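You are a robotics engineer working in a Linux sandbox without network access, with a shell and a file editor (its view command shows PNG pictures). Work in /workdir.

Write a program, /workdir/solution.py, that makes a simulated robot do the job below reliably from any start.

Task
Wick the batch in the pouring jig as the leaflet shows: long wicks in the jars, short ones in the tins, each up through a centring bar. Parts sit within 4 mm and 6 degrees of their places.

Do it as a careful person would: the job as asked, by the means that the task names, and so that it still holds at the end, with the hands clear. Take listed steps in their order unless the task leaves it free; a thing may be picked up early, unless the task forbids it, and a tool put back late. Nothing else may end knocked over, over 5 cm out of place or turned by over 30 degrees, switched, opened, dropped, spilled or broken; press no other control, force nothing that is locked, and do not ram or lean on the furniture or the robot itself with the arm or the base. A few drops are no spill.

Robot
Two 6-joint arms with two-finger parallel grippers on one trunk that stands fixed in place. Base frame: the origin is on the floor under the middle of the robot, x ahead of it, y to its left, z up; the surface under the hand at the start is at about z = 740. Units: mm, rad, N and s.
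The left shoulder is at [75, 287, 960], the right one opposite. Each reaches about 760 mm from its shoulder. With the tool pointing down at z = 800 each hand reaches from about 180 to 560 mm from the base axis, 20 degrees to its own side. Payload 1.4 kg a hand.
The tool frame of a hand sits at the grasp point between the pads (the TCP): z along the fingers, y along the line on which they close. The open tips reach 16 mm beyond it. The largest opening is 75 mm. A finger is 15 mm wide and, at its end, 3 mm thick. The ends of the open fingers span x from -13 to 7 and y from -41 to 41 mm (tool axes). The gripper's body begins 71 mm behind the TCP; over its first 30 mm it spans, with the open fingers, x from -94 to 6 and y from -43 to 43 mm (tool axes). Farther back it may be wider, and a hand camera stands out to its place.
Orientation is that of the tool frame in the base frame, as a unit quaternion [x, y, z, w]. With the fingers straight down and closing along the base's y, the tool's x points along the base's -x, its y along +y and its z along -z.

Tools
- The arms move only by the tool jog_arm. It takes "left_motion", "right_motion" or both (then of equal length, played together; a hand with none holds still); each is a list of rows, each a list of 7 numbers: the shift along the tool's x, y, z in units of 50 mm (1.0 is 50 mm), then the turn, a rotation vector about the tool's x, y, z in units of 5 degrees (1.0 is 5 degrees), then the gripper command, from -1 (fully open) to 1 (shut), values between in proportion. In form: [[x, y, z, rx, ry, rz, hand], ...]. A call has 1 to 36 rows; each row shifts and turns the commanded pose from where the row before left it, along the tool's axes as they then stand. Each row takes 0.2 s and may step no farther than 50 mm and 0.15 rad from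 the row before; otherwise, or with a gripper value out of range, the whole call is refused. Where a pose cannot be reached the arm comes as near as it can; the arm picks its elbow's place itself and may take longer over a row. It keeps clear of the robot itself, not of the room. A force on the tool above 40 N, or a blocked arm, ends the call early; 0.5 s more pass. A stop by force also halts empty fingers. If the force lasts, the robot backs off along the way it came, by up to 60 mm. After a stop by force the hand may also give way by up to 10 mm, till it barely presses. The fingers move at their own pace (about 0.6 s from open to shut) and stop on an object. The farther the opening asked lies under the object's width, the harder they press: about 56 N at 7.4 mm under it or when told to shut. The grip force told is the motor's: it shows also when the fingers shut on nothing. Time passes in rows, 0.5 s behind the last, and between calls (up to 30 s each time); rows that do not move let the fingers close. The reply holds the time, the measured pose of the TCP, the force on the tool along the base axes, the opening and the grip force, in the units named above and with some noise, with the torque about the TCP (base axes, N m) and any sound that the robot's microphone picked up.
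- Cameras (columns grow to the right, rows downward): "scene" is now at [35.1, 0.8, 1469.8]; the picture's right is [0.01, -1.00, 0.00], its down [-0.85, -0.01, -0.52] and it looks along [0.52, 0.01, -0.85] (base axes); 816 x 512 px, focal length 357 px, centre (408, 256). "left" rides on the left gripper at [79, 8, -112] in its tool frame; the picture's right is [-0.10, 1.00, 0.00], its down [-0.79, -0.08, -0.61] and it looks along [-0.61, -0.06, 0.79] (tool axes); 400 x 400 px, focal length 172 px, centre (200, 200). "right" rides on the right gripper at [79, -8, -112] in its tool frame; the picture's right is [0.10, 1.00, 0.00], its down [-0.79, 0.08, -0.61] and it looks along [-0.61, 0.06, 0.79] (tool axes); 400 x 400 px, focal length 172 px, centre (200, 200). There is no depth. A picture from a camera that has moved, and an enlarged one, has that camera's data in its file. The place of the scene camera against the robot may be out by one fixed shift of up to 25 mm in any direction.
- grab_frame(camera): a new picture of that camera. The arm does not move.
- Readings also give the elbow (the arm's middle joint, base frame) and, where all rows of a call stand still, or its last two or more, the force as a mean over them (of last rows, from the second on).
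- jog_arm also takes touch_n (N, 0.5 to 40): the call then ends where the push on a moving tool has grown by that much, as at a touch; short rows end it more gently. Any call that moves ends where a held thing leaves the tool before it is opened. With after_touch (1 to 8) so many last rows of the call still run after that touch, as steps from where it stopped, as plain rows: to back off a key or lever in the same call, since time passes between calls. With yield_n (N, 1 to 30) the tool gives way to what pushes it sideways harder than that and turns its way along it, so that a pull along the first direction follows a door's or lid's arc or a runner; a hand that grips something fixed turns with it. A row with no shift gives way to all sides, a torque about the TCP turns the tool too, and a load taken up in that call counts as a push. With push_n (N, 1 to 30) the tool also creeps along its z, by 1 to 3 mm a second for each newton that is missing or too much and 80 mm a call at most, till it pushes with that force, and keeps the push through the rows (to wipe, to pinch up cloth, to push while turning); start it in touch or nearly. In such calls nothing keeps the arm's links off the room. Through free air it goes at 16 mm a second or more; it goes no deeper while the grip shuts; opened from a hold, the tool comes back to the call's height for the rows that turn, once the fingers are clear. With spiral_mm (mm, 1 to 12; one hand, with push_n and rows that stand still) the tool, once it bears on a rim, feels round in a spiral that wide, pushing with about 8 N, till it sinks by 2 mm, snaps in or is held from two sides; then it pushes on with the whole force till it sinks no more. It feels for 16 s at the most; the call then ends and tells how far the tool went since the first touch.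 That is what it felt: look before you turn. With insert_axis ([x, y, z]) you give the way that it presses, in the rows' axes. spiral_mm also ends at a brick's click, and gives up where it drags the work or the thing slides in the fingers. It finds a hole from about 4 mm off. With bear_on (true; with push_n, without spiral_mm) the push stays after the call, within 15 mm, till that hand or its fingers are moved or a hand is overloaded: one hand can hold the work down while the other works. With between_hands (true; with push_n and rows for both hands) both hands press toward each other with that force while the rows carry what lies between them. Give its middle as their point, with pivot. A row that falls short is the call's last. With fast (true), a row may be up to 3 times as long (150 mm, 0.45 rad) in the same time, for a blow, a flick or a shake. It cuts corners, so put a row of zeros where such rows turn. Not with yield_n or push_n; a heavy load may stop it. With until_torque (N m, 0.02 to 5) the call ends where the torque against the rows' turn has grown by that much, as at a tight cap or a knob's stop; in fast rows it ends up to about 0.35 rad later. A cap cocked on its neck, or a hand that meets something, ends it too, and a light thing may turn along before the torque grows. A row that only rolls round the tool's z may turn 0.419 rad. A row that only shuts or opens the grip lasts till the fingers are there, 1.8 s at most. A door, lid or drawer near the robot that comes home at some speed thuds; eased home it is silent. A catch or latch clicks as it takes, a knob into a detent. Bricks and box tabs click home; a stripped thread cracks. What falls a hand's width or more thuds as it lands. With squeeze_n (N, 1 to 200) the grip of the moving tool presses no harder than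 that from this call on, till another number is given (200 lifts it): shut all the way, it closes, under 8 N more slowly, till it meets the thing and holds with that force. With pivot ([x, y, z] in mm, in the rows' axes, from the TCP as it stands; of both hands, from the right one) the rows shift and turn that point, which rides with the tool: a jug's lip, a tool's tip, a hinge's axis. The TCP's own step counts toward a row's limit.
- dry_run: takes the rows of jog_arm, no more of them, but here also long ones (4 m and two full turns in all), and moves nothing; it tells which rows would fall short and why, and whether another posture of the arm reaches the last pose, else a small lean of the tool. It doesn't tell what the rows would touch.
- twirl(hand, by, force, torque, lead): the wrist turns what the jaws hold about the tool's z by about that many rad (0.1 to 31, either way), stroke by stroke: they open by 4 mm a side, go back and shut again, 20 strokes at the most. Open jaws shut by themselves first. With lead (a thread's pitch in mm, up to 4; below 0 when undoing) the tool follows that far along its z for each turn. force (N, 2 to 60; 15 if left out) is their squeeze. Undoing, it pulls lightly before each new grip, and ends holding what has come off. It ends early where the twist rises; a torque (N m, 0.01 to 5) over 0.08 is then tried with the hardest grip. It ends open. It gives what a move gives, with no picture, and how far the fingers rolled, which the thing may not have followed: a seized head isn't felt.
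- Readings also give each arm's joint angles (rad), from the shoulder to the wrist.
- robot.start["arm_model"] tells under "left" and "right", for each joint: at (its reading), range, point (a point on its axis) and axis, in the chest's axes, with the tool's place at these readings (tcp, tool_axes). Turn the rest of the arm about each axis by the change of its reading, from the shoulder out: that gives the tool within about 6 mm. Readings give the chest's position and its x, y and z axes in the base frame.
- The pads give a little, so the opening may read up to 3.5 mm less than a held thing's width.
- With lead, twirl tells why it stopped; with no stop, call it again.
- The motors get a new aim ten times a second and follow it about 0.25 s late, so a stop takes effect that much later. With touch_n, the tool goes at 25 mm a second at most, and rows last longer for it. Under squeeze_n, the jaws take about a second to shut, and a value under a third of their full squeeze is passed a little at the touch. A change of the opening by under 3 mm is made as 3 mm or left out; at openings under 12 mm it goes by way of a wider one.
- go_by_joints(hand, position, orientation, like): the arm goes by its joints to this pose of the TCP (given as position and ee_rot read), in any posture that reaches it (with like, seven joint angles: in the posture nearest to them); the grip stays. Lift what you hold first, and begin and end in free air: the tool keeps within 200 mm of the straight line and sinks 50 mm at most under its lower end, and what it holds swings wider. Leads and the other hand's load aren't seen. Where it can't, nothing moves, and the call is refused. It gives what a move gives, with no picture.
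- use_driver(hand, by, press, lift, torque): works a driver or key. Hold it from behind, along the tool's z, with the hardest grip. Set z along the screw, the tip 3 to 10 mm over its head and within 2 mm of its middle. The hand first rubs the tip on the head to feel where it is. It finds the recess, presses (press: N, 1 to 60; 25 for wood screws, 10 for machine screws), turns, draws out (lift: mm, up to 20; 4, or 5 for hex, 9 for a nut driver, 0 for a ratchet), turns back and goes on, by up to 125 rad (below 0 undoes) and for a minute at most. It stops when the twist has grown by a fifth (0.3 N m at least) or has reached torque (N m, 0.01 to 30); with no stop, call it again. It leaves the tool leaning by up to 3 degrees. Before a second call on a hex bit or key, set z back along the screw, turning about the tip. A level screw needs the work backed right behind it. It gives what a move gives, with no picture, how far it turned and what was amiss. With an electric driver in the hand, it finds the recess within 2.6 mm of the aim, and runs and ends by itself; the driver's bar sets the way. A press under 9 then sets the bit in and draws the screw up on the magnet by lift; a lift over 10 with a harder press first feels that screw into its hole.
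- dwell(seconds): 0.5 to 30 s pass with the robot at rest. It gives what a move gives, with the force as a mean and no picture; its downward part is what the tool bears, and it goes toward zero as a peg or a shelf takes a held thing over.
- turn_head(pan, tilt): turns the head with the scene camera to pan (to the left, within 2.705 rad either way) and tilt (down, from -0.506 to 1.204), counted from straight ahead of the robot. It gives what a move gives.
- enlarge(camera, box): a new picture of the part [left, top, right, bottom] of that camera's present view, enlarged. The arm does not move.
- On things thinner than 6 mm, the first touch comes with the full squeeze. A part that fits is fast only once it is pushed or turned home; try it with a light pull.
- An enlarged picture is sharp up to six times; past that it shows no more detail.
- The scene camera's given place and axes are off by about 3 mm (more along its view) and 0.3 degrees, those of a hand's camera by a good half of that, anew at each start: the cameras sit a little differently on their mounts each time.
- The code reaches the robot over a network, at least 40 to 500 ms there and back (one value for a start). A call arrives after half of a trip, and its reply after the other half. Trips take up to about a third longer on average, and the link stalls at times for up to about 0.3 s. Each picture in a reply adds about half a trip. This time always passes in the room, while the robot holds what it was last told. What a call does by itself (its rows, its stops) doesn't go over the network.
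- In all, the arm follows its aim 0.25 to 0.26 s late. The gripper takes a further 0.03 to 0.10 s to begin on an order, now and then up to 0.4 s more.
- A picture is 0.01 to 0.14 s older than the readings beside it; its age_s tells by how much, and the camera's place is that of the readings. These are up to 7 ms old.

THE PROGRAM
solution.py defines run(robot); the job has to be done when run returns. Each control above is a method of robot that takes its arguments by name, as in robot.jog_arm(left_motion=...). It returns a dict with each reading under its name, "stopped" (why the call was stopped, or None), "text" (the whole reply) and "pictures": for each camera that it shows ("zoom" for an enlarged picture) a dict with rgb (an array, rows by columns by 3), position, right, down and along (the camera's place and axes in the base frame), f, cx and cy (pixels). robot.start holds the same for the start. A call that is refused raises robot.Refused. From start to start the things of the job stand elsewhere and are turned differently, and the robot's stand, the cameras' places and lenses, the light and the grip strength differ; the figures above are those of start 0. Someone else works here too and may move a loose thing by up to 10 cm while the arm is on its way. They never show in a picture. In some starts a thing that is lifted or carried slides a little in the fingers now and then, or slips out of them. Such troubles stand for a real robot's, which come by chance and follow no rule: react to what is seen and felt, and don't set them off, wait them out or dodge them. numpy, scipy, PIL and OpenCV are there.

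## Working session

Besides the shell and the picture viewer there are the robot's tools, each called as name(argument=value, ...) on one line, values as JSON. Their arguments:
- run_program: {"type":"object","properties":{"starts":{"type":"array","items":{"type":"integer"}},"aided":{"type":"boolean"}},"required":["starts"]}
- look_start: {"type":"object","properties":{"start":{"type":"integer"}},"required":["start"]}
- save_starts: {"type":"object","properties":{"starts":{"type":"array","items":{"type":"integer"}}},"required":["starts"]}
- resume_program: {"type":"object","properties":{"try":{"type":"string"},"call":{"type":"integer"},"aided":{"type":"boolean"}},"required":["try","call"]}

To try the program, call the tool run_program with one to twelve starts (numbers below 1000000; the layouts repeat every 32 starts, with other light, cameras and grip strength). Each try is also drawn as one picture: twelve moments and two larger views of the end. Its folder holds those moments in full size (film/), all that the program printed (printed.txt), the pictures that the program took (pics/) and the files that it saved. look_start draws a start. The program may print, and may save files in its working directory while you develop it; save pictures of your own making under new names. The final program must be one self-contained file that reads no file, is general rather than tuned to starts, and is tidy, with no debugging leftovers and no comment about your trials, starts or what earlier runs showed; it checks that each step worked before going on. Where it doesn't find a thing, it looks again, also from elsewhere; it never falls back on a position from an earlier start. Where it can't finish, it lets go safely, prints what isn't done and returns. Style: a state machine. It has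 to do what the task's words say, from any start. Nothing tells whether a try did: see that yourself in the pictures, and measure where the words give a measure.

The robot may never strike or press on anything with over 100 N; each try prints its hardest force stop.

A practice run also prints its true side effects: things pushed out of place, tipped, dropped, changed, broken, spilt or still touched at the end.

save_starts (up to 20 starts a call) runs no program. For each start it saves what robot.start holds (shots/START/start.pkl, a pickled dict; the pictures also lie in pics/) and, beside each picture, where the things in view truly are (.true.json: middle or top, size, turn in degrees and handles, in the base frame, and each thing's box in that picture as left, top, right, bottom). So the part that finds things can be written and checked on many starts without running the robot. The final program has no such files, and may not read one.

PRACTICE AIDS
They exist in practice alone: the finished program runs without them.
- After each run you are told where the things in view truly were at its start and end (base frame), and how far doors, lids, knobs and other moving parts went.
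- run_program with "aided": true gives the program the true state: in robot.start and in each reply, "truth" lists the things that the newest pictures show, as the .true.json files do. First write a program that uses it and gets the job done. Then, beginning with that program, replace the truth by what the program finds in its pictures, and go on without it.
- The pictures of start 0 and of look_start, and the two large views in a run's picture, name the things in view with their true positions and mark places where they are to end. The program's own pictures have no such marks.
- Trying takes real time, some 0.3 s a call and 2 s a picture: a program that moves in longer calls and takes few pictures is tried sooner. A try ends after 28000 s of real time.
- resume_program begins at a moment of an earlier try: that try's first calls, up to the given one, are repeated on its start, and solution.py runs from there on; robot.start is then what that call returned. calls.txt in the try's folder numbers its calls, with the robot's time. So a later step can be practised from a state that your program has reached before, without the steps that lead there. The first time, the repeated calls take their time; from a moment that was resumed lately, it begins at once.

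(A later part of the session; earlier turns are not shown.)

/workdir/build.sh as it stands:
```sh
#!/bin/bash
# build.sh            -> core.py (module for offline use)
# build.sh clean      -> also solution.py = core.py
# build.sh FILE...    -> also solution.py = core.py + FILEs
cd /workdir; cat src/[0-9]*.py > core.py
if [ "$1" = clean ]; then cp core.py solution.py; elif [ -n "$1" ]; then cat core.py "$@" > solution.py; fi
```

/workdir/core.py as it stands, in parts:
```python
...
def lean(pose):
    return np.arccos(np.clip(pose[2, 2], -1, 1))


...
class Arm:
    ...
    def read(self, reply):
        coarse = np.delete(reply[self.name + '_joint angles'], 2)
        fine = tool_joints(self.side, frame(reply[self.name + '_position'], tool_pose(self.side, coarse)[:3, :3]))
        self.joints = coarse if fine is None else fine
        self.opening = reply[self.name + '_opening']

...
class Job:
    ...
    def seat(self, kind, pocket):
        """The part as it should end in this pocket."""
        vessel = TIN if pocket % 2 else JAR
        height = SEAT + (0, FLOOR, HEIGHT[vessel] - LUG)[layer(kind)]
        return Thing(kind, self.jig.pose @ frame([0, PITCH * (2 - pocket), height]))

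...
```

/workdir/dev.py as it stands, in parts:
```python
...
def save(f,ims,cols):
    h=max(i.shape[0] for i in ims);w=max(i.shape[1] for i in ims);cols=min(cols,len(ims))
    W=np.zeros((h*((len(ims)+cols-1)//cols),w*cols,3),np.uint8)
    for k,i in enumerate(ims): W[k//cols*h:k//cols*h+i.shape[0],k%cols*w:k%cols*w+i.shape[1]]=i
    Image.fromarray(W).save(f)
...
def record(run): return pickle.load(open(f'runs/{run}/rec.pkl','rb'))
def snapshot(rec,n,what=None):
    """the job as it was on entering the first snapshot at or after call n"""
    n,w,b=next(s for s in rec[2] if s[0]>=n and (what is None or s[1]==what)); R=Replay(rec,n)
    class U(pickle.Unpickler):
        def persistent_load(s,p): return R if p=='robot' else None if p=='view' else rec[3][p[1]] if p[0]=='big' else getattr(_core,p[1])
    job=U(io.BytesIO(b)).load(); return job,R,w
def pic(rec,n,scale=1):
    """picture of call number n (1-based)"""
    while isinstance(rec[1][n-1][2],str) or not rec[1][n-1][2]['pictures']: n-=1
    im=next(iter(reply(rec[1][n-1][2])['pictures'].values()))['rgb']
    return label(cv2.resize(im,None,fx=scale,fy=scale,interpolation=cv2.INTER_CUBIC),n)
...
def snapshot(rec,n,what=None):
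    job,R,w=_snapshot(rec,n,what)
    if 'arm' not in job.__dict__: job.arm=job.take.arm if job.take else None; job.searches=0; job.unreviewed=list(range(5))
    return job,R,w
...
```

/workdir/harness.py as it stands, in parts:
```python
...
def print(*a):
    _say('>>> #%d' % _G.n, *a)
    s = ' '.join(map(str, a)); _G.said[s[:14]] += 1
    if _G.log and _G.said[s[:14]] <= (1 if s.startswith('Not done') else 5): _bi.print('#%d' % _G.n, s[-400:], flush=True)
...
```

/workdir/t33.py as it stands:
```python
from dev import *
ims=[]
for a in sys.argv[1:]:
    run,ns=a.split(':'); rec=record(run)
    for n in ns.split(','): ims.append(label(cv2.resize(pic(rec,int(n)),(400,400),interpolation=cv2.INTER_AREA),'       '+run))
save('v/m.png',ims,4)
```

```bash
cd /workdir && sed -n 228,300p runs/026_start125/log.txt | cut -c1-230; export OMP_NUM_THREADS=1 OPENBLAS_NUM_THREADS=1; ./build.sh; cat > t71.py <<'E'
from dev import *
rec=record(sys.argv[1])
for k in range(int(sys.argv[2]),int(sys.argv[3])):
    nm,kw,r=rec[1][k-1]
    print(k,nm,(r.get('stopped') if not isinstance(r,str) else r), end=' | ')
E
python3 t71.py 026_start125 596 626
```

```text
  #574 settle True n=3 from [ 0.  -0.4  4.7] to [ 0.7 -0.3  0.6  0.1  0.4  0.2]
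  #575 glide [-0.9  0.4  1.2 -0.  -0.1 -0.2] F [-0.5 -0.5  1.1]
  #579 check False s=0.29 loc [ 0.1 -0.5 -0.4  0.  -0.2  0. ] | off [0. 0. 0. 0. 0. 0.] top [0. 0. 0.] true-est [-1.  -0.   0.3] tilt 0/0.0
  #582 check True s=1.0 loc [ 0.7  0.7  0.5 -0.4 -0.1  0.2] | off [-1.3  0.3  0.8  0.2  0.5 -0. ] top [-0.5 -0.1  0.8] true-est [-0.1 -0.1 -0.5] tilt 0/0.5
#582 t=926 CHOOSE bar at [348.6 290.9] -> 1 left tilt 0 az 66/0 open 40 gap 28/23
  #586 part True s=0.97 loc [-0.3 -0.7  0.7 -0.5  0.  -0. ] |  true-est [0.9 0.3 0. ] tilt 0/0.0 yaw -0.6
  #589 part True s=1.0 loc [ 0.1 -0.5  1.2  0.  -0.1 -0.1] |  true-est [0.5 0.3 0. ] tilt 0/0.0 yaw -0.4
  #590 settle True n=0 from [-0.8 -0.   0.7] to [-0.8 -0.   0.7  0.2 -0.   0. ]
  #593 part True s=1.0 loc [-0.1  0.1  0.8  0.1 -0.  -0.1] |  true-est [ 0.5 -0.2  0. ] tilt 0/0.0 yaw -0.4
  #596 settle True n=3 from [-2.  -0.2  0.7] to [ 0.1 -0.3  0.1 -0.1 -0.2 -0. ]
  #600 load True s=1.0 loc [ 0. -0.  0. -0. -0. -0.] | hold [-0.7  0.  18. ] axis [ -0.4  -0.2 -57.3] open 19.6 true-est [ 0.4  0.4 -0.1] tilt 0/0.5 yaw -0.4
  #603 load True s=0.96 loc [ 1.   0.9 -0.8 -0.1 -0.1  0.3] | hold [-0.6 -0.  18. ] axis [ -0.6  -0.2 -57.3] open 19.6 true-est [-0.1  0.3  0.4] tilt 1/0.2 yaw -0.6
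  #604 glide [ 0.4 -0.4  1.   0.1  0.1 -0.2] F [ 2.1 -2.6 -0.2]
  #606 load True s=0.98 loc [-0.6 -1.  -0.  -0.   0.1 -0.3] | hold [-0.5 -0.1 18. ] axis [ -0.5  -0.2 -57.3] open 19.6 true-est [-0.4 -0.2  0.7] tilt 1/0.1 yaw -0.3
  #611 settle True n=5 from [-0.3 -1.8  4.9] to [-0.7  0.3  0.3  0.3  0.3 -0.6]
  #612 glide [ 1.  -3.   5.  -0.9 -0.3  0.1] F [ 1.2 -1.2  5. ]
>>> #612 Trying again: the bar did not go over the wick
  tip true-est [8.5 1.9 1.3] tilt 0/15.8
  #615 load True s=0.96 loc [ 0.5  0.3  0.3  0.  -0.   0.1] | hold [-0.6 -0.1 17.9] axis [ -0.3  -0.2 -57.3] open 19.6 true-est [-0.6  0.6  0.3] tilt 1/0.7 yaw -0.5
  #619 load True s=0.94 loc [ 0.7  0.9 -0.4 -0.   0.   0.2] | hold [-0.5 -0.2 18. ] axis [ -0.4  -0.2 -57.3] open 19.6 true-est [-0.6  0.7  0.9] tilt 1/0.2 yaw -0.4
  #620 glide [ 0.4 -0.3  0.1  0.1  0.   0.1] F [ 3.7 -2.2  0.7]
  #622 load True s=0.96 loc [-1.  -1.2  0.3 -0.1  0.1 -0.2] | hold [-0.6 -0.1 17.9] axis [ -0.4  -0.2 -57.3] open 19.6 true-est [-0.4  0.4  0.7] tilt 1/0.1 yaw 0.3
  #623 settle True n=1 from [-0.9 -1.9  3.9] to [-0.5 -0.2  1.3  0.2  0.2 -0.3]
  #624 glide [ 2.2 -1.6  4.6 -0.4 -0.2  0.1] F [ 1.9 -1.4  2.7]
>>> #624 Trying again: the bar did not go over the wick
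  tip true-est [8.5 1.9 1.3] tilt 0/15.8
  #627 load True s=0.94 loc [ 0.4 -0.  -0.2  0.  -0.1 -0. ] | hold [-0.8 -0.1 17.8] axis [  0.6  -0.2 -57.3] open 19.6 true-est [-0.4 -0.5  0.2] tilt 4/1.4 yaw -0.5
  #630 load True s=0.94 loc [ 1.5  1.4 -0.4  0.1 -0.1  0.3] | hold [-0.8 -0.1 17.8] axis [  0.4  -0.2 -57.3] open 19.6 true-est [ 0.2 -0.1  0.1] tilt 3/0.1 yaw -0.6
  #631 glide [-1.1 -0.6 -1.2 -0.1  0.  -0.3] F [ 1.6 -1.4 -0.8]
  #633 load True s=0.91 loc [-0.8 -1.  -0.  -0.   0.1 -0.2] | hold [-0.9 -0.1 17.8] axis [  0.4  -0.2 -57.3] open 19.6 true-est [-0.1 -0.7  0.1] tilt 2/0.1 yaw -0.2
  #635 settle True n=2 from [-2.3 -1.8  2.5] to [-0.1 -0.3 -0.6  0.1  0.3 -0.4]
  #636 glide [ 1.5 -2.1  4.9 -0.7 -0.1  0.2] F [ 1.  -0.7  4.5]
>>> #636 Trying again: the bar did not go over the wick
  tip true-est [8.5 1.9 1.3] tilt 0/15.8
  #639 load True s=0.94 loc [-0.3 -0.3 -0.1 -0.1  0.  -0. ] | hold [-0.8 -0.1 17.8] axis [  0.5  -0.2 -57.3] open 19.6 true-est [ 0.1 -0.1  0.6] tilt 2/0.7 yaw -0.5
  #643 load True s=0.94 loc [ 1.5  1.1 -0.  -0.1 -0.1  0.3] | hold [-0.8 -0.1 17.8] axis [  0.5  -0.2 -57.3] open 19.6 true-est [-0.2  0.5  0.5] tilt 3/0.1 yaw -0.4
  #644 glide [ 0.1  0.1  0.2  0.1 -0.3  0.2] F [ 2.  -2.7 -0.4]
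  #646 load True s=0.87 loc [-0.8 -1.   0.  -0.   0.1 -0.3] | hold [-0.9 -0.1 17.8] axis [  0.5  -0.2 -57.3] open 19.6 true-est [-0.5  0.   0. ] tilt 3/0.2 yaw -0.5
  #648 settle True n=2 from [-1.2 -1.   3.6] to [ 0.1 -0.4 -0.2  0.4  0.2 -0.8]
  #649 glide [ 1.4 -2.8  4.9 -0.7 -0.  -0.1] F [ 0.8 -2.   4.4]
>>> #649 Trying again: the bar did not go over the wick
  tip true-est [8.5 1.9 1.3] tilt 0/15.8
  #652 load True s=0.91 loc [ 0.2  0.3 -0.2  0.  -0.   0.1] | hold [-0.9 -0.1 17.8] axis [  0.6  -0.2 -57.3] open 19.6 true-est [0.  0.4 0.2] tilt 3/0.6 yaw -0.4
  #655 load True s=0.94 loc [ 1.1  0.9 -0.  -0.1 -0.   0.2] | hold [-0.8 -0.1 17.8] axis [  0.6  -0.2 -57.3] open 19.6 true-est [-0.3  0.1  0.4] tilt 3/0.3 yaw -0.7
  #656 glide [-0.7 -1.  -0.2 -0.1 -0.2 -0.2] F [ 3.8 -3.  -0.5]
  #658 load True s=0.91 loc [-0.9 -1.  -0.1  0.   0.1 -0.2] | hold [-0.9 -0.1 17.8] axis [  0.6  -0.2 -57.3] open 19.6 true-est [-0.2  0.2  0.2] tilt 3/0.1 yaw -0.2
  #663 settle True n=5 from [-2.1 -2.2  3.4] to [ 0.3  0.3 -0.9  0.1  0.4 -0.4]
  #664 glide [ 2.3 -1.3  5.  -0.5 -0.4  0.4] F [ 0.8 -0.5  2.4]
>>> #664 Trying again: the bar did not go over the wick
  #667 load True s=0.89 loc [ 0.4  0.1 -0.  -0.  -0.  -0. ] | hold [-0.9 -0.1 17.8] axis [  0.6  -0.2 -57.3] open 19.6 true-est [-0.5 -0.2 -0.3] tilt 3/0.6 yaw 0.2
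  #671 load True s=0.96 loc [ 0.1 -0.7  1.4 -0.4 -0.  -0.1] | hold [-1.1 -0.  17.8] axis [  0.5  -0.2 -57.3] open 19.6 true-est [-1.3 -1.  -0.3] tilt 3/0.4 yaw 0.2
  #672 glide [-1.9  1.  -1.7 -0.1  0.2  0.2] F [-0.8 -1.   0.7]
  #674 load True s=0.98 loc [-0.   0.   1.2 -0.3  0.  -0.1] | hold [-1.  -0.  17.8] axis [  0.8  -0.2 -57.3] open 19.6 true-est [ 0.9 -0.9 -0.3] tilt 3/0.1 yaw -0.1
  #679 settle True n=5 from [-1.9  1.6  2.3] to [-0.5  0.5  0.1  0.2  0.1  0.2]
  #680 glide [ 1.1 -0.3  4.4 -0.1 -0.1 -0.1] F [1.6 1.  6.6]
  #684 check True s=0.99 loc [ 0.8  0.7 -0.1  0.3 -0.1  0.4] | off [ 0.3  0.4 -0.   0.   0.  -0. ] top [ 0.3  0.4 -0. ] true-est [0.7 0.3 0. ] tilt 0/0.0 yaw 0.0
#684 t=1064 CHOOSE bar at [296.2 232.4] -> 1 left tilt 0 az -0/0 open 40 gap 15/23
  #688 part True s=1.0 loc [ 0.  -0.4  0.9 -0.2 -0.1 -0.2] |  true-est [ 0.1 -0.4  0. ] tilt 0/0.0 yaw 0.1
  #691 part True s=1.0 loc [ 0.1 -0.3  1.1 -0.1 -0.   0.1] |  true-est [ 0.6 -0.3  0. ] tilt 0/0.0 yaw 0.1
  #692 settle True n=0 from [-1.  -0.3  0.1] to [-1.  -0.3  0.1 -0.   0.3 -0.3]
  #695 part True s=1.0 loc [-0.4  0.3  0.5  0.  -0.  -0.1] |  true-est [ 0.6 -0.6  0. ] tilt 0/0.0 yaw -0.1
  #696 settle True n=1 from [-1.3 -0.8 -1. ] to [-0.2 -0.2  0.5 -0.2 -0.2  0.3]
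  #700 load True s=1.0 loc [ 0.1  0.   0.2 -0.   0.1  0.1] | hold [-0.6 -0.  19.8] axis [ -0.7  -0.3 -57.3] open 19.6 true-est [ 0.  -0.6  0.7] tilt 0/0.2 yaw -0.3
  #703 load True s=0.96 loc [ 0.6  0.9 -0.7 -0.2 -0.   0.1] | hold [-0.3 -0.2 19.8] axis [ -0.9  -0.3 -57.3] open 19.6 true-est [-0.9 -0.4  1.2] tilt 0/0.2 yaw -0.4
  #704 glide [ 0.7 -0.9  0.1  0.  -0.4 -0.1] F [ 3.6 -1.7 -0.1]
  #706 load True s=0.98 loc [-0.6 -1.  -0.1  0.1  0.2 -0.2] | hold [-0.3 -0.1 19.8] axis [ -0.8  -0.3 -57.3] open 19.6 true-est [-1.2 -0.4  1.8] tilt 0/0.3 yaw 0.3
  #709 settle True n=3 from [-0.5 -2.5  3.9] to [ 0.3 -0.6  0.5  0.5  0.2 -0.5]
  #710 glide [ 3.  -2.7  6.1 -0.6 -0.7  0.1] F [ 4.1 -3.9  2.3]
>>> #710 Trying again: the bar did not go over the wick
  tip true-est [8.5 1.9 2.3] tilt 0/15.8
  #713 load True s=0.96 loc [ 0.2  0.  -0.2  0.  -0.  -0. ] | hold [-0.3 -0.2 19.8] axis [ -0.7  -0.3 -57.3] open 19.6 true-est [-0.4  0.4  0.9] tilt 1/0.9 yaw -0.5
  #717 load True s=0.94 loc [ 1.2  0.9 -0.  -0.  -0.   0.3] | hold [-0.3 -0.2 19.8] axis [ -0.8  -0.3 -57.3] open 19.6 true-est [-0.6  0.3  0.9] tilt 1/0.4 yaw -0.5
  #718 glide [ 0.6 -0.7  0.7 -0.4 -0.1 -0. ] F [ 3.1 -2.6 -0.3]
596 jog_arm None | 597 jog_arm None | 598 jog_arm None | 599 grab_frame None | 600 enlarge None | 601 jog_arm None | 602 grab_frame None | 603 enlarge None | 604 jog_arm None | 605 grab_frame None | 606 enlarge None | 607 jog_arm None | 608 jog_arm None | 609 jog_arm None | 610 jog_arm None | 611 jog_arm None | 612 jog_arm None | 613 jog_arm None | 614 grab_frame None | 615 enlarge None | 616 jog_arm None | 617 go_by_joints None | 618 grab_frame None | 619 enlarge None | 620 jog_arm None | 621 grab_frame None | 622 enlarge None | 623 jog_arm None | 624 jog_arm None | 625 jog_arm None | 
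```

```bash
cd /workdir && sed -n 122,175p runs/026_start125/log.txt | cut -c1-230; export OMP_NUM_THREADS=1 OPENBLAS_NUM_THREADS=1; cat > t72.py <<'E'
from dev import *
rec=record('026_start125')
for n,w in ((582,'choose'),(596,'carry'),(603,'thread'),(612,'carry')):
    job,R,w=snapshot(rec,n,w); print(R.n,w,[ (np.round(s[1].position-job.seat(s[1].kind,k).position,1),round(np.degrees(lean(s[1].pose)),1)) for k,s in enumerate(job.stacks) if len(s)>1])
save('v/m.png',[pic(rec,602,1.5),pic(rec,603,1.5),pic(rec,606,1.5),pic(rec,619,1.5)],2)
E
python3 t72.py
```

```text
  #321 part True s=1.0 loc [0.  0.1 0.1 0.  0.  0. ] |  true-est [-0.8  1.9 -0. ] tilt 0/0.0
  #322 settle True n=0 from [-0.9  0.6 -2.1] to [-0.9  0.6 -2.1 -0.1  0.4 -0.2]
  #325 part True s=0.92 loc [ 0.  -0.1  0.4  0.   0.   0. ] |  true-est [-0.8  1.7 -0. ] tilt 0/0.0
  #326 settle True n=1 from [-0.2 -0.7  1.6] to [-0.3  1.  -0.4 -0.   0.2  0.5]
  #330 load True s=1.0 loc FAILED | hold [28.2 -0.2 53.4] axis [-24.1   0.2 -52. ] open 1.7 true-est [-1.7  0.2 -0.6] tilt 0/0.3
  #333 load True s=1.0 loc [ 0.8  1.3 -2.5  0.5 -0.3  0.2] | hold [28.3 -0.3 53.4] axis [-24.2   0.2 -51.9] open 1.7 true-est [ 0.4 -0.2 -1.3] tilt 1/0.7
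  #334 glide [ 1.6  0.2  4.2 -0.3 -0.5 -0.1] F [-0.1 -0.2  1.3]
  #336 load True s=0.8 loc [-1.4 -1.2  0.3 -0.1  0.1 -0.2] | hold [28.3 -0.2 53.4] axis [-24.2   0.2 -52. ] open 1.7 true-est [-0.9 -0.9 -0.2] tilt 1/0.5
  #338 settle True n=2 from [ 0.1 -1.3  7.8] to [ 0.3 -0.9 -0.1 -0.2  0.3 -0.4]
>>> #338 STAGED aside short wick
  #339 glide [-0.8 -0.4  2.2 -0.1  0.2 -0.1] F [0.9 1.1 1.1]
  #341 load True s=0.2 loc [ 1.3  1.  -0.4  0.1 -0.2  0.1] | hold [28.3 -0.2 53.4] axis [-24.2   0.2 -52. ] open 1.7 true-est [ 1.3  0.7 -1.4] tilt 0/0.2
  #345 settle True n=4 from [1.  0.2 5.2] to [-0.4  0.4 -0.3  0.4 -0.   0.3]
  #346 glide [ 1.7 -0.4  5.8 -0.1 -0.2 -0. ] F [ 0.2 -1.   4. ]
  #350 check False s=0.36 loc [-0.7 -0.1 -0.9  0.2 -0.  -0.1] | off [0. 0. 0. 0. 0. 0.] top [0. 0. 0.] true-est [-1.   1.   1.3] tilt 14/0.0
  #353 check True s=0.83 loc [ 1.3  0.8 -1.4  0.1  0.2  0. ] | off [  2.   -7.1   2.5 -12.6  -4.5   0.1] top [-3.4  8.2  0.6] true-est [-0.3  0.5 -0.2] tilt 14/13.4
  #356 check True s=0.75 loc [-2.1 -0.9 -1.4  0.1 -0.1 -0.3] | off [  2.6  -7.7   1.2 -12.6  -4.3   0.1] top [-2.6  7.6 -0.7] true-est [-1.   1.1  1. ] tilt 14/13.3
  #359 check True s=0.43 loc [-1.8 -1.  -1.1  0.4 -0.4  0. ] | off [  3.8  -8.2  -1.9 -12.5  -6.1  -0. ] top [-3.5  6.9 -3.9] true-est [-1.1  1.7  4.2] tilt 14/13.9
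>>> #359 Trying again: the short wick sits badly
#359 t=546 CHOOSE short wick at [ 391.9 -109.9] -> 3 right tilt 8 az 105/105 open 30 gap 9/12
  #364 part True s=0.88 loc [-0.7  0.4 -1.5  0.4  0.1 -0.1] |  true-est [-0.1 -0.3 -0.3] tilt 14/14.0
  #367 part True s=0.81 loc [ 0.3  0.  -0.1  0.1  0.   0. ] |  true-est [-0.1 -0.1 -0.7] tilt 14/14.2
  #368 settle True n=0 from [0.1 0.5 0.5] to [ 0.1  0.5  0.5 -0.1  0.1  0.1]
  #371 part True s=0.85 loc [ 0.1  0.2  0.3  0.1  0.  -0. ] |  true-est [-0.  -0.1 -0.4] tilt 14/13.9
  #371 settle True n=0 from [-0.1  0.1 -0.4] to [-0.1  0.1 -0.4 -0.2 -0.1  0.3]
  #375 load True s=0.8 loc [-0.1  0.4 -0.9  0.1  0.   0.1] | hold [ 7.5  0.2 57. ] axis [ -7.4  -0.1 -56.8] open 1.7 true-est [-0.3 -0.3 -0.5] tilt 14/13.5
  #378 load True s=1.0 loc [-1.1  1.5 -0.1  0.1  0.1  0.2] | hold [ 7.3 -0.  57. ] axis [ -7.2   0.1 -56.8] open 1.7 true-est [-0.6  0.1  0.2] tilt 1/0.8
  #379 glide [-1.1 -0.3 -1.5 -0.1  0.3  0.1] F [-0.2  0.3  0.8]
  #381 load True s=1.0 loc [ 0.2  0.4  0.5 -0.  -0.1 -0. ] | hold [ 7.6  0.  57. ] axis [ -7.4   0.  -56.8] open 1.7 true-est [-0.1 -0.7  0. ] tilt 1/0.3
  #383 settle True n=2 from [-1.  -0.5  2.6] to [ 0.7  0.   0.5 -0.2  0.3  0. ]
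  #384 glide [ 0.   0.  -0.4 -0.2  0.2 -0. ] F [0.5 0.  0.9]
  #386 load True s=0.5 loc [-0.1  0.2  0.5 -0.1 -0.2 -0. ] | hold [ 7.6  0.  57. ] axis [ -7.4   0.  -56.8] open 1.7 true-est [-0.1 -1.1  0.2] tilt 0/0.3
  #392 settle True n=6 from [ 0.  -0.9  3.4] to [ 0.9  0.6 -0.2 -0.1  0.1  0.2]
  #393 glide [ 1.1  1.4  2.5  0.  -0.2  0.3] F [0.2 0.1 5.3]
  #397 check False s=0.32 loc [ 0.1 -0.  -0.8  0.1  0.   0. ] | off [0. 0. 0. 0. 0. 0.] top [0. 0. 0.] true-est [1.  0.  0.3] tilt 0/0.0
  #400 check True s=0.8 loc [ 0.4  1.4 -0.1  0.3 -0.   0.1] | off [ 0.5 -0.1  0.8 -0.3  0.7 -0. ] top [1.3 0.2 0.8] true-est [ 0.1 -0.  -0.5] tilt 0/0.7
#400 t=613 CHOOSE long wick at [ 207.8 -261.2] -> 2 right tilt 0 az -30/60 open 30 gap 12/9
  #404 part True s=1.0 loc [ 0.   0.9  0.8  0.2 -0.6  0.1] |  true-est [-0.5 -0.1  0. ] tilt 0/0.0
  #407 part True s=0.97 loc [-0.  -0.3  0.4 -0.1 -0.1 -0.1] |  true-est [-0.5 -0.1  0. ] tilt 0/0.0
  #408 settle True n=0 from [-0.7  0.5 -0.8] to [-0.7  0.5 -0.8  0.   0.2  0.4]
  #411 part True s=1.0 loc [ 0.3  0.1  0.2  0.1 -0.1  0.1] |  true-est [-0.6  0.4  0. ] tilt 0/0.0
  #411 settle True n=0 from [ 0.7  1.  -1.2] to [ 0.7  1.  -1.2  0.3  0.1 -0.3]
  #415 load True s=0.71 loc [-0.  -0.2  0.1  0.  -0.1 -0.2] | hold [-1.3  0.  85.8] axis [  0.2   0.  -57.3] open 1.7 true-est [0.7 0.4 0.4] tilt 1/0.4
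  #418 load True s=1.0 loc [ 1.6 -0.6 -1.6  0.2  0.  -0.2] | hold [-1.4  0.2 85.8] axis [  0.2  -0.1 -57.3] open 1.7 true-est [-1.   0.1  1.6] tilt 1/0.8
  #419 glide [ 1.1  2.1  0.1  0.1 -0.4 -0.1] F [4.7 3.2 1.4]
  #421 load True s=0.98 loc [-0.1 -0.8 -1.  -0.   0.3  0.1] | hold [-1.4  0.2 85.8] axis [  0.3  -0.1 -57.3] open 1.7 true-est [-1.8 -0.3  1.6] tilt 1/0.2
  #422 settle True n=1 from [-0.2  1.5  3. ] to [-0.1 -1.  -0.9 -0.3  0.2 -0.1]
  #423 glide [ 1.1  0.8  0.9 -0.  -0.1 -0.2] F [1.2 1.4 1.9]
  #425 load True s=0.14 loc [-0.5  1.3  0.2  0.   0.   0.1] | hold [-1.4  0.2 85.8] axis [  0.3  -0.1 -57.3] open 1.7 true-est [-2.1  0.2  1.9] tilt 1/0.1
  #428 settle True n=3 from [0.3 1.6 5.3] to [-0.4 -0.4 -0.1 -0.2  0.  -0.4]
  #429 glide [ 0.3  0.9  1.2  0.1 -0.1  0. ] F [-2.7 -1.1  1.6]
  #433 check False s=0.89 loc [ 0.5 -0.1 -0.7 -0.  -0.  -0.1] | off [0. 0. 0. 0. 0. 0.] top [0. 0. 0.] true-est [-0.   0.   0.3] tilt 0/0.0
  #436 check True s=1.0 loc [-0.3 -0.6 -1.2 -0.1  0.2 -0.1] | off [-0.2  0.5 -0.3 -0.1  0.2 -0. ] top [ 0.2  0.7 -0.3] true-est [-0.  -0.6  0.6] tilt 0/0.3
#436 t=666 CHOOSE long wick at [ 268.2 -218.6] -> 4 right tilt 0 az 60/60 open 30 gap 45/9
582 choose [(array([-1.3,  0.3,  0.8]), np.float64(0.5)), (array([-0.1, -0.9, -0.7]), np.float64(0.8)), (array([-0.2,  0.5, -0.3]), np.float64(0.3)), (array([ 0.5, -0.1,  0.8]), np.float64(0.7)), (array([0.6, 0. , 0.1]), np.float64(0.2))]
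597 carry [(array([-1.3,  0.3,  0.8]), np.float64(0.5)), (array([-0.1, -0.9, -0.7]), np.float64(0.8)), (array([-0.2,  0.5, -0.3]), np.float64(0.3)), (array([ 0.5, -0.1,  0.8]), np.float64(0.7)), (array([0.6, 0. , 0.1]), np.float64(0.2))]
603 thread [(array([-1.3,  0.3,  0.8]), np.float64(0.5)), (array([-0.1, -0.9, -0.7]), np.float64(0.8)), (array([-0.2,  0.5, -0.3]), np.float64(0.3)), (array([ 0.5, -0.1,  0.8]), np.float64(0.7)), (array([0.6, 0. , 0.1]), np.float64(0.2))]
612 carry [(array([-1.3,  0.3,  0.8]), np.float64(0.5)), (array([ 0.8, -0.7, -0.7]), np.float64(15.8)), (array([-0.2,  0.5, -0.3]), np.float64(0.3)), (array([ 0.5, -0.1,  0.8]), np.float64(0.7)), (array([0.6, 0. , 0.1]), np.float64(0.2))]
```

View /workdir/v/m.png

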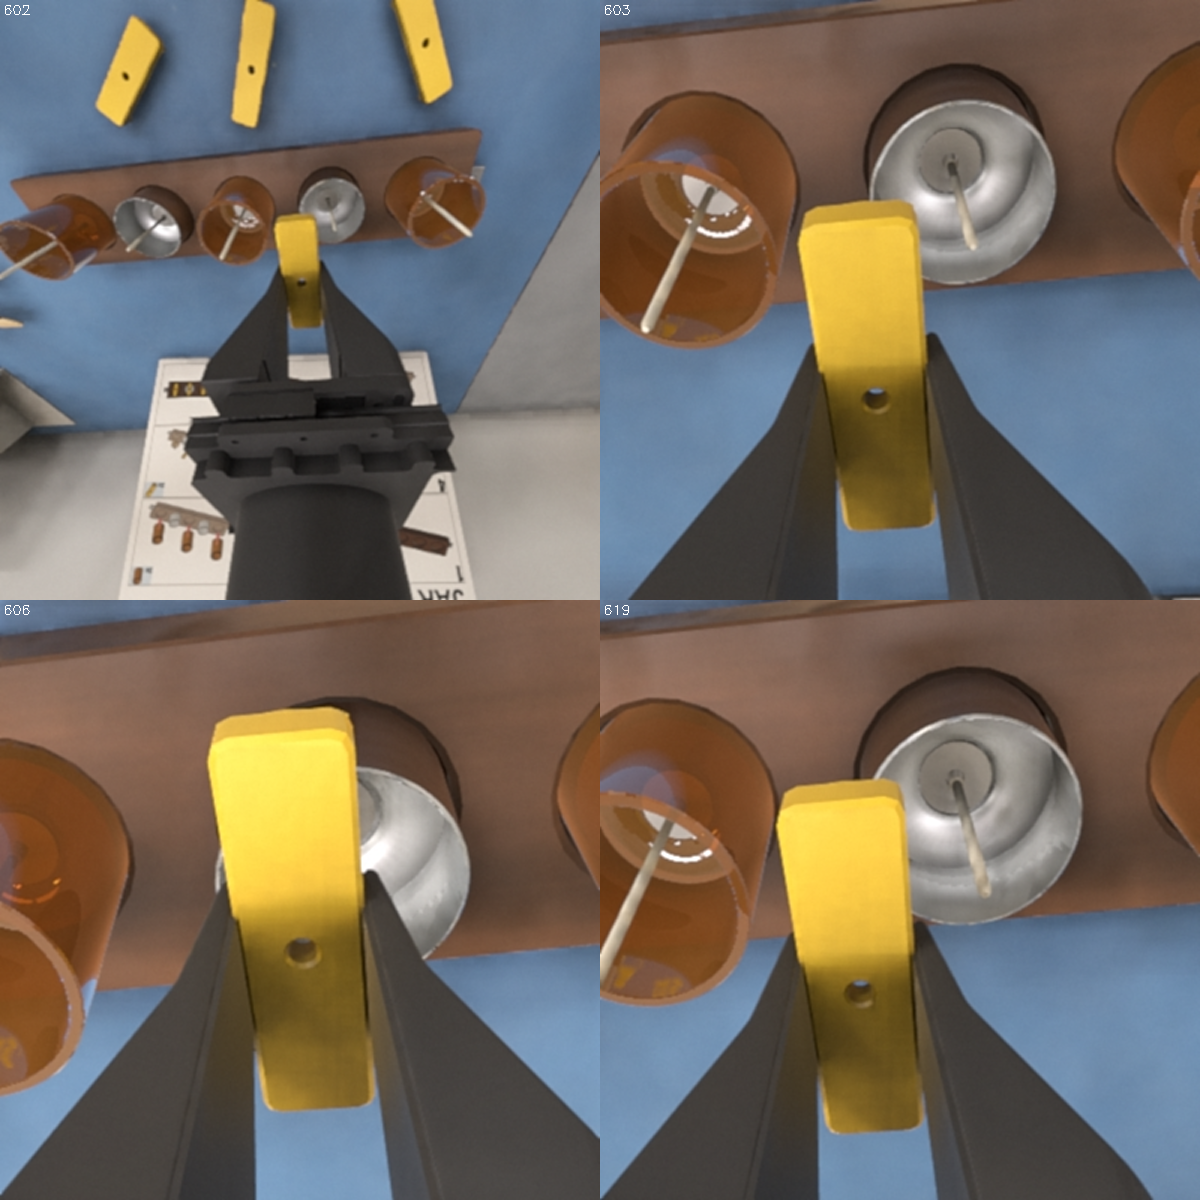

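```bash
cd /workdir && ls -d runs/02[0-6]* | wc -l; for b in 020 021 022 023 024 025 026; do echo $b $(ls -d runs/${b}_* 2>/dev/null| wc -l) $(cat runs/${b}_*/log.txt | grep -c "^  tip") $(cat runs/${b}_*/log.txt | grep -c "did not go over"); done; grep -c "did not go over" runs/02[2-6]*/log.txt | grep -v ":0"
export OMP_NUM_THREADS=1 OPENBLAS_NUM_THREADS=1
cat > t73.py <<'E'
from dev import *
import gc
out=[]
for run in sorted(glob.glob(sys.argv[1])):
    run=run.split('/')[1]
    if not os.path.exists(f'runs/{run}/rec.pkl'): continue
    rec=record(run); S=rec[2]; log=open(f'runs/{run}/log.txt').read()
    for k,(n,w,b) in enumerate(S):
        if w!='thread' or n>900: continue
        try:
            job,R,_=snapshot(rec,n,'thread')
            nxt=next(s for s in S[k+1:] if s[1]=='watch_load'); j2,_,_=snapshot(rec,nxt[0],'watch_load')
            after=next(s[1] for s in S[k+1:] if s[1] in('set_down','carry','survey','check'))
        except Exception as e: continue
        if job.tries: continue
        a,b=job.wick,j2.wick; seat=job.seat(a.kind,job.pocket)
        out.append((run,n,a.kind,a.top-seat.top,b.top-seat.top,after))
        d=b.top-a.top
        if np.linalg.norm(d[:2])>2 or after!='set_down': print(run,n,a.kind,'checked',(a.top-seat.top)[:2],'tip',(b.top-seat.top)[:2],after,flush=True)
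    del rec; gc.collect()
pickle.dump(out,open('t73.pkl','wb'))
D=np.array([np.linalg.norm((o[4]-o[3])[:2]) for o in out]); print(len(out),'unchanged',(D==0).sum(),np.percentile(D[D>0],[25,50,75,90,95,99]))
for i in (3,4): print(np.percentile([np.linalg.norm(o[i][:2]) for o in out],[25,50,75,90,95,99]))
E
python3 t73.py 'runs/02[2-6]*'
```

```text
73
020 12 56 1
021 12 64 1
022 12 60 0
023 12 46 1
024 12 45 1
025 1 0 0
026 12 93 66
runs/023_start103/log.txt:1
runs/024_start116/log.txt:1
runs/026_start125/log.txt:65
runs/026_start127/log.txt:1
022_start37 424 short wick checked [-0.13  0.18] tip [2.72 1.36] set_down
022_start41 548 long wick checked [ 0.91 -3.71] tip [ 0.48 -1.07] set_down
022_start61 588 long wick checked [-0.91  0.18] tip [ 2.2  -1.24] set_down
023_start100 759 long wick checked [-0.49  0.11] tip [ 1.94 -0.75] set_down
023_start103 656 long wick checked [-0.27 -1.14] tip [2.96 0.12] carry
024_start116 581 short wick checked [ 0.73 -1.11] tip [-0.22 -0.91] carry
026_start119 562 short wick checked [-1.23 -0.27] tip [-4.94 -1.22] set_down
026_start119 698 long wick checked [ 1.75 -1.48] tip [-0.29 -1.75] set_down
026_start125 603 short wick checked [ 0.47 -1.69] tip [-17.79  -5.1 ] carry
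026_start125 703 short wick checked [-17.79  -5.1 ] tip [-17.79  -5.1 ] carry
026_start125 802 short wick checked [-17.79  -5.1 ] tip [-17.79  -5.1 ] carry
026_start127 566 short wick checked [0.83 0.01] tip [0.9  0.41] carry
190 unchanged 23 [0.37 0.59 0.92 1.33 1.8  3.59]
[0.68 1.01 1.34 1.71 1.95 5.43]
[ 0.61  1.01  1.42  1.93  2.48 18.5 ]cat: 'runs/025_*/log.txt': No such file or directory
cat: 'runs/025_*/log.txt': No such file or directory
```

```bash
cd /workdir && grep -n "CHOOSE\|>>>" runs/026_start123/log.txt | cut -c1-200 | head -40; awk '/#3[6-9][0-9] |#4[0-9][0-9] /' runs/026_start123/log.txt | cut -c1-220
```

```text
10:#46 t=63 CHOOSE tin at [ 446.7 -235.2] -> 3 right tilt 16 az -15/135 open 74 gap 17/5
16:>>> #58 PLAN {'aside': {'short wick': 1}, 'jig': {'jar': 0}, 'topple': {}}
24:#75 t=102 CHOOSE tin at [555.7 -85.2] -> 1 right tilt 24 az 15/105 open 74 gap 13/5
37:#108 t=147 CHOOSE jar at [470.2 -51.3] -> 4 right tilt 0 az 135/105 open 74 gap 20/34
45:>>> #132 STAGED on jig 8
46:>>> #133 Setback: the jar has left the fingers
49:#138 t=185 CHOOSE jar at [493.9  94.7] -> 0 left tilt 0 az -120/-120 open 74 gap 23/27
62:#175 t=239 CHOOSE jar at [560.1 205.4] -> 2 left tilt -12 az 105/60 open 74 gap 58/19
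75:#204 t=278 CHOOSE short wick at [430.8 175.7] -> 1 left tilt 0 az 75/-45 open 30 gap 24/9
92:#242 t=327 CHOOSE short wick at [537.5  22.5] -> 3 left tilt 32 az -30/-75 open 30 gap 24/9
103:>>> #265 STAGED aside short wick
112:>>> #284 Trying again: the short wick sits badly
113:#284 t=380 CHOOSE short wick at [ 377.5 -115.3] -> 3 right tilt 0 az 60/90 open 18 gap 10/9
130:#321 t=434 CHOOSE long wick at [ 383.  -312.1] -> 2 right tilt 0 az 75/150 open 30 gap 42/9
147:#360 t=483 CHOOSE long wick at [ 271.9 -333.2] -> 4 right tilt 0 az 30/120 open 30 gap 54/9
161:>>> #388 Trying again: the long wick was caught on its way down
170:>>> #416 Trying again: the long wick was caught on its way down
188:>>> #468 Setback: the long wick does not show at its place
198:>>> #519 REFUSED go_by_joints it found no way there; nothing moved
199:>>> #526 REFUSED go_by_joints it found no way there; nothing moved
204:>>> #541 Setback: no hand can take the long wick
213:>>> #586 REFUSED go_by_joints it found no way there; nothing moved
221:>>> #617 REFUSED go_by_joints it found no way there; nothing moved
248:>>> #741 REFUSED go_by_joints it found no way there; nothing moved
253:#758 t=1398 CHOOSE long wick at [ 505.6 -267.2] -> 4 right tilt 0 az 105/120 open 30 gap 62/9
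270:>>> #800 Setback: no long wick is in view
278:>>> #839 Setback: no long wick is in view
280:>>> #846 Setback: no long wick is in view
282:>>> #852 Setback: no long wick is in view
284:>>> #858 Setback: no long wick is in view
286:>>> #864 Setback: no long wick is in view
288:>>> #870 Setback: no long wick is in view
290:>>> #876 Setback: no long wick is in view
292:>>> #882 Setback: no long wick is in view
293:>>> #882 Not done: pocket 1 has no long wick in place
294:>>> #882 Not done: pocket 2 has no bar in place
295:>>> #882 Not done: pocket 4 has no bar in place
296:>>> #882 Not done: pocket 1 has no bar in place
297:>>> #882 Not done: pocket 3 has no bar in place
298:>>> #882 Not done: pocket 5 has no bar in place
  #360 check True s=0.98 loc [ 0.2 -0.2 -1.3  0.4  0.   0.1] | off [-0.2 -0.1  0.   0.5  0.1  0. ] top [ 0.  -0.9 -0. ] true-est [0.1 0.5 0.3] tilt 0/0.5
#360 t=483 CHOOSE long wick at [ 271.9 -333.2] -> 4 right tilt 0 az 30/120 open 30 gap 54/9
  #364 part True s=0.91 loc [ 0.5  0.8  0.7  0.5 -0.2  0.2] |  true-est [-0.7  0.9 -0. ] tilt 0/0.0
  #367 part True s=0.94 loc [ 0.3 -0.   0.1  0.  -0.2 -0. ] |  true-est [-0.7  0.8 -0. ] tilt 0/0.0
  #368 settle True n=0 from [-0.2  0.1 -0.9] to [-0.2  0.1 -0.9 -0.2 -0.2  0.2]
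  #371 part True s=1.0 loc [ 0.5 -0.1  1.  -0.  -0.1 -0. ] |  true-est [-0.7  1.1 -0. ] tilt 0/0.0
  #371 settle True n=0 from [-0.3  0.3 -0.2] to [-0.3  0.3 -0.2 -0.1  0.1  0.1]
  #375 load True s=1.0 loc [ 0.2 -0.1  0.1  0.1  0.1 -0. ] | hold [-1.3 -0.  86.2] axis [  0.3   0.1 -57.3] open 1.5 true-est [-0.5  0.9 -0.9] tilt 0/0.2
  #378 load True s=0.86 loc [-0.3 -0.6 -0.6  0.3  0.1 -0.3] | hold [-1.3 -0.  86.2] axis [  0.3   0.1 -57.3] open 1.5 true-est [ 0.4 -0.1  2.2] tilt 0/0.7
  #379 glide [ 0.   0.6 -1.5 -0.1  0.2 -0.1] F [ 0.7 -0.5  1.7]
  #381 load True s=0.86 loc [ 0.  -0.1 -0.2  0.   0.1  0. ] | hold [-1.3 -0.  86.2] axis [  0.3   0.1 -57.3] open 1.5 true-est [-0.3 -0.4  2.1] tilt 0/0.3
  #382 settle True n=1 from [0.1 1.3 2.2] to [ 1.8  0.2  0.1 -0.4  0.3 -0.3]
  #383 glide [-20.7 -18.8  -1.2  -3.4   3.4  -0.5] F [-2.2 -0.4  1.5]
  #385 load True s=None loc [-0.3 -0.6  0.2 -0.4 -0.1 -0.1] | hold [-3.7  0.1 86.2] axis [  1.8  -0.  -57.3] open 1.3 true-est [ 0.4  3.  15.8] tilt 14/4.9
  #388 settle False n=3 from [-22.1 -17.    2.7] to [23.7 11.4  2.7  1.6 -0.6 -0.3]
>>> #388 Trying again: the long wick was caught on its way down
  #391 load True s=0.56 loc [-0.5  1.9 -0.1  0.3  0.1  0.3] | hold [-2.4  1.3 86.2] axis [  1.   -0.6 -57.3] open 1.7 true-est [-3.   5.5 16.6] tilt 27/0.6
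  #395 load True s=0.0 loc [ 0.4 -0.3 -0.2 -0.1  0.1 -0.2] | hold [-5.3  0.8 86.1] axis [  2.8  -0.4 -57.2] open 1.7 true-est [-2.2  3.3 17.1] tilt 27/1.7
  #396 glide [-0.5  1.3 -1.2 -0.   0.2  0.4] F [ 1.7 -0.1  0.4]
  #398 load True s=0.43 loc [ 0.2 -0.   0.1 -0.   0.1 -0.1] | hold [-2.3  1.1 86.2] axis [  0.9  -0.6 -57.3] open 1.7 true-est [-3.5  4.5 17.7] tilt 25/1.8
  #399 settle True n=1 from [ 1.  -0.9  2.5] to [ 0.8  1.6  0.2 -0.1 -0.2  0.1]
  #400 glide [ 3.   1.2  2.3  0.2 -0.6  0.2] F [-0.1 -0.4  2.5]
  #402 load True s=0.25 loc [ 0.2  0.9  0.4 -0.   0.1  0.2] | hold [-2.3  1.1 86.2] axis [  0.9  -0.6 -57.3] open 1.7 true-est [-4.4  8.9 20.5] tilt 38/0.7
  #416 settle False n=14 from [3.3 2.5 6.8] to [ 2.7  0.1  2.1 -2.1 -1.3  2.2]
>>> #416 Trying again: the long wick was caught on its way down
  #419 load True s=0.14 loc [ 0.3 -1.3 -0.6 -0.3 -0.1 -0.3] | hold [-5.1  0.6 86.2] axis [  2.7  -0.3 -57.2] open 1.7 true-est [-4.3  4.5 21.3] tilt 38/1.1
  #422 load True s=0.14 loc [-0.6  1.7  0.   0.5  0.1  0.3] | hold [-1.2 -1.9 86.2] axis [  0.2   1.1 -57.3] open 1.7 true-est [-6.9  7.4 21.8] tilt 37/2.6
  #423 glide [ 0.5  1.1  0.6  0.  -0.   0.4] F [-0.4  0.1  1.3]
  #425 load True s=0.43 loc [-0.2 -0.1  0.  -0.2 -0.1 -0.1] | hold [-1.9  0.2 86.2] axis [  0.7  -0.  -57.3] open 1.7 true-est [-4.5  7.  21.9] tilt 39/1.1
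  #428 settle True n=3 from [-1.4  0.8  4.3] to [-0.8 -0.3  0.4 -0.3  1.6  0.1]
  #429 glide [ 1.   4.3  4.8  0.7 -0.3  0. ] F [1.2 0.4 3.2]
  #431 load True s=0.29 loc [ 0.4 -0.5  0.4  0.   0.  -0.2] | hold [-1.9  0.2 86.2] axis [  0.7  -0.  -57.3] open 1.7 true-est [-3.8  6.3 22. ] tilt 41/0.7
  #444 settle True n=13 from [1.7 3.8 8.6] to [ 1.6  1.1  1.3  0.5 -0.4 -0.4]
  #445 glide [ 2.5  3.3  7.8  0.6 -0.6  0.2] F [-0.5  0.7  4.5]
  #446 glide [ 0.4  2.2 -2.3  0.1  0.2  0.1] F [-3.  -1.6 -0.2]
  #448 load True s=0.5 loc [ 0.6 -0.1 -0.1 -0.  -0.1 -0.1] | hold [-1.9  0.2 86.2] axis [  0.7  -0.  -57.3] open 1.9 true-est [-3.6  8.8 23.1] tilt 47/0.2
  #454 settle True n=6 from [1.6 2.8 1.2] to [ 0.7  0.5  0.2  0.1  0.  -0.5]
  #455 glide [ 2.9  1.3  6.8  0.2 -0.4  0.1] F [0.6 1.6 5.4]
  #459 check False s=0.34 loc [-0.8  1.1 -0.5  0.3  0.2  0.2] | off [0. 0. 0. 0. 0. 0.] top [0. 0. 0.] true-est [-60.  101.  -50.7] tilt 109/0.0
  #462 check False s=0.37 loc [ 0.4  0.5  0.5  0.1 -0.1  0.2] | off [  0.1  -0.8   3.2 -14.4   0.3  -0. ] top [ 0.6 23.5  0.2] true-est [-60.3  89.7 -52.4] tilt 109/14.4
  #465 check False s=0.38 loc [-0.1  0.9 -0.4 -0.1  0.2  0.1] | off [ -0.3  -0.6   2.5 -13.6   0.8  -0. ] top [ 1.  22.5 -0.2] true-est [-60.3  90.1 -51.9] tilt 109/13.7
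  #468 check False s=0.12 loc [ 1.  -0.7  0.4 -0.2 -0.2 -0.2] | off [ -0.2  -0.8   4.3 -13.9   0.4  -0. ] top [ 0.5 22.8  1.4] true-est [-60.1  90.  -53.5] tilt 109/13.9
>>> #468 Setback: the long wick does not show at its place
#475 SURVEY {'bar': 5, 'long wick': 1} [1, 2, 2, 2, 1]
#479 SEARCH [ 343.2 -254.2 1004.5] [ 0.4 -0.3 -0.1  0.   0.  -0.2] {'bar': 5, 'long wick': 1} 14184.0
#483 SEARCH [ 285.5 -317.  1005.4] [ 0.5  0.3  0.6  0.1  0.1 -0.2] {'bar': 5, 'long wick': 1} 9974.0
#488 SEARCH [ 223.3 -405.5 1004.8] FAILED {'bar': 5, 'long wick': 1} 8471.0
#492 SEARCH [ 309.8 -215.1 1007.5] [ 0.5 -0.6  0.7  0.2 -0.1 -0.3] {'bar': 5, 'long wick': 1} 7620.0
#496 SEARCH [ 342.5  -93.4 1004.5] [ 0.8 -1.3 -1.5 -0.3 -0.1 -0.2] {'bar': 5, 'long wick': 1} 6771.0
```

```bash
cd /workdir && export OMP_NUM_THREADS=1 OPENBLAS_NUM_THREADS=1; cat > t74.py <<'E'
from dev import *
np.set_printoptions(precision=3,suppress=True,linewidth=200)
rec=record(sys.argv[1]); side=sys.argv[4]
for k in range(int(sys.argv[2]),int(sys.argv[3])):
    nm,kw,r=rec[1][k-1]
    if nm in('jog_arm','go_by_joints') and not isinstance(r,str):
        rows=np.array(kw.get(side+'_motion',[[0]*7]))
        print(k,nm,len(rows),'sum',rows.sum(0)[:6]*[50,50,50,5,5,5],'t',r['t'],'pos',r[side+'_position'],'J',r[side+'_joint angles'],'F',r[side+'_force'],'elbow',r[side+'_elbow'],r['stopped'])
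        ex=[l for l in r['text'].split('\n') if not l.startswith(('t:','left','right','chest','head','truth'))]
        if ex: print('    ',ex)
E
python3 t74.py 026_start123 372 402 right; python3 t33.py 026_start123:380,384,385,390,391,394,397,401
```

```text
372 jog_arm 2 sum [0. 0. 0. 0. 0. 0.] t 500.4 pos [280.5, -321.4, 825.3] J [-0.012, 0.127, 0.0, 2.346, 0.644, 1.552, -0.522] F [-0.6, 0.7, -0.2] elbow [113.1, -301.0, 1222.0] None
373 jog_arm 6 sum [ -5.419  -2.341 -31.034   0.599  -1.03   -0.027] t 502.1 pos [281.0, -321.7, 851.1] J [-0.014, 0.061, 0.0, 2.293, 0.756, 1.552, -0.524] F [-0.2, 0.6, -2.2] elbow [96.1, -300.1, 1223.1] None
376 jog_arm 19 sum [-162.272  -58.287  -67.298   -1.386    0.611  -90.664] t 507.1 pos [382.3, -185.0, 927.9] J [0.457, 0.241, 0.0, 1.759, 1.115, 1.545, -1.63] F [-1.0, -0.5, -0.5] elbow [134.0, -263.0, 1216.0] None
379 jog_arm 4 sum [ 2.004  2.317 17.092 -0.143  0.591  0.644] t 509.1 pos [383.7, -184.8, 915.0] J [0.461, 0.253, 0.0, 1.798, 1.059, 1.552, -1.621] F [0.7, -0.5, 1.7] elbow [136.9, -261.8, 1216.0] None
382 jog_arm 3 sum [ 2.615 -6.369 -1.294  0.56   0.037  0.382] t 510.9 pos [385.6, -184.8, 913.2] J [0.461, 0.265, 0.0, 1.789, 1.059, 1.555, -1.618] F [-2.4, -1.9, -0.6] elbow [139.9, -260.0, 1214.9] None
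383 jog_arm 11 sum [-1.563  8.238 63.5   -0.453 -0.751 -0.845] t 513.6 pos [367.6, -199.5, 852.4] J [0.456, 0.33, 0.0, 1.967, 0.887, 1.578, -1.618] F [-2.2, -0.4, 1.5] elbow [155.1, -254.1, 1209.9] None
386 jog_arm 5 sum [-2.773 -1.651  2.024  0.518  1.098 -0.985] t 515.7 pos [365.2, -191.8, 848.3] J [0.473, 0.333, 0.0, 1.976, 0.871, 1.562, -1.623] F [-1.0, -1.4, 1.1] elbow [155.1, -251.1, 1209.0] None
387 jog_arm 3 sum [  4.885 -17.122  -1.89    1.423   0.116   0.616] t 516.8 pos [374.1, -186.2, 846.6] J [0.468, 0.37, 0.0, 1.929, 0.88, 1.546, -1.621] F [-3.8, -0.7, 2.5] elbow [162.9, -247.8, 1205.9] None
388 jog_arm 3 sum [  7.098 -12.333  -1.592   1.154   0.139   0.981] t 518.0 pos [406.7, -176.3, 853.8] J [0.452, 0.391, 0.0, 1.869, 0.817, 1.55, -1.627] F [-2.6, -1.7, 1.1] elbow [168.9, -247.1, 1204.0] None
389 jog_arm 6 sum [ -0.158  -1.154 -34.962   0.101   0.006  -0.001] t 519.8 pos [407.2, -177.7, 879.9] J [0.452, 0.354, 0.0, 1.813, 0.913, 1.557, -1.628] F [-0.9, -0.1, -1.6] elbow [160.0, -250.9, 1208.1] None
392 jog_arm 8 sum [ -7.135  23.441 -48.894  -0.921   0.079   0.165] t 522.5 pos [385.2, -185.1, 931.5] J [0.463, 0.223, 0.0, 1.77, 1.091, 1.562, -1.611] F [3.6, 0.1, 0.9] elbow [130.0, -264.9, 1217.1] None
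393 go_by_joints 1 sum [0 0 0 0 0 0] t 523.3 pos [383.8, -185.7, 931.3] J [0.463, 0.22, 0.0, 1.777, 1.089, 1.562, -1.611] F [2.6, 1.7, 0.9] elbow [129.0, -265.1, 1218.1] None
396 jog_arm 5 sum [-0.933  2.279 22.022 -1.47   1.622 -0.975] t 525.5 pos [383.2, -185.5, 915.3] J [0.478, 0.236, 0.0, 1.826, 1.031, 1.59, -1.611] F [1.7, -0.1, 0.4] elbow [132.0, -262.0, 1217.2] None
399 jog_arm 4 sum [ 0.95  -1.025 -3.698  1.629 -2.496  0.286] t 527.5 pos [383.9, -184.8, 913.3] J [0.464, 0.236, 0.0, 1.829, 1.021, 1.56, -1.621] F [3.2, 2.0, 0.0] elbow [132.9, -262.9, 1216.9] None
400 jog_arm 11 sum [ 0.844  5.359 66.024 -1.389 -0.118  0.027] t 530.3 pos [385.6, -185.4, 856.9] J [0.461, 0.307, 0.0, 1.976, 0.794, 1.56, -1.627] F [-0.1, -0.4, 2.5] elbow [149.2, -256.0, 1211.8] None
```

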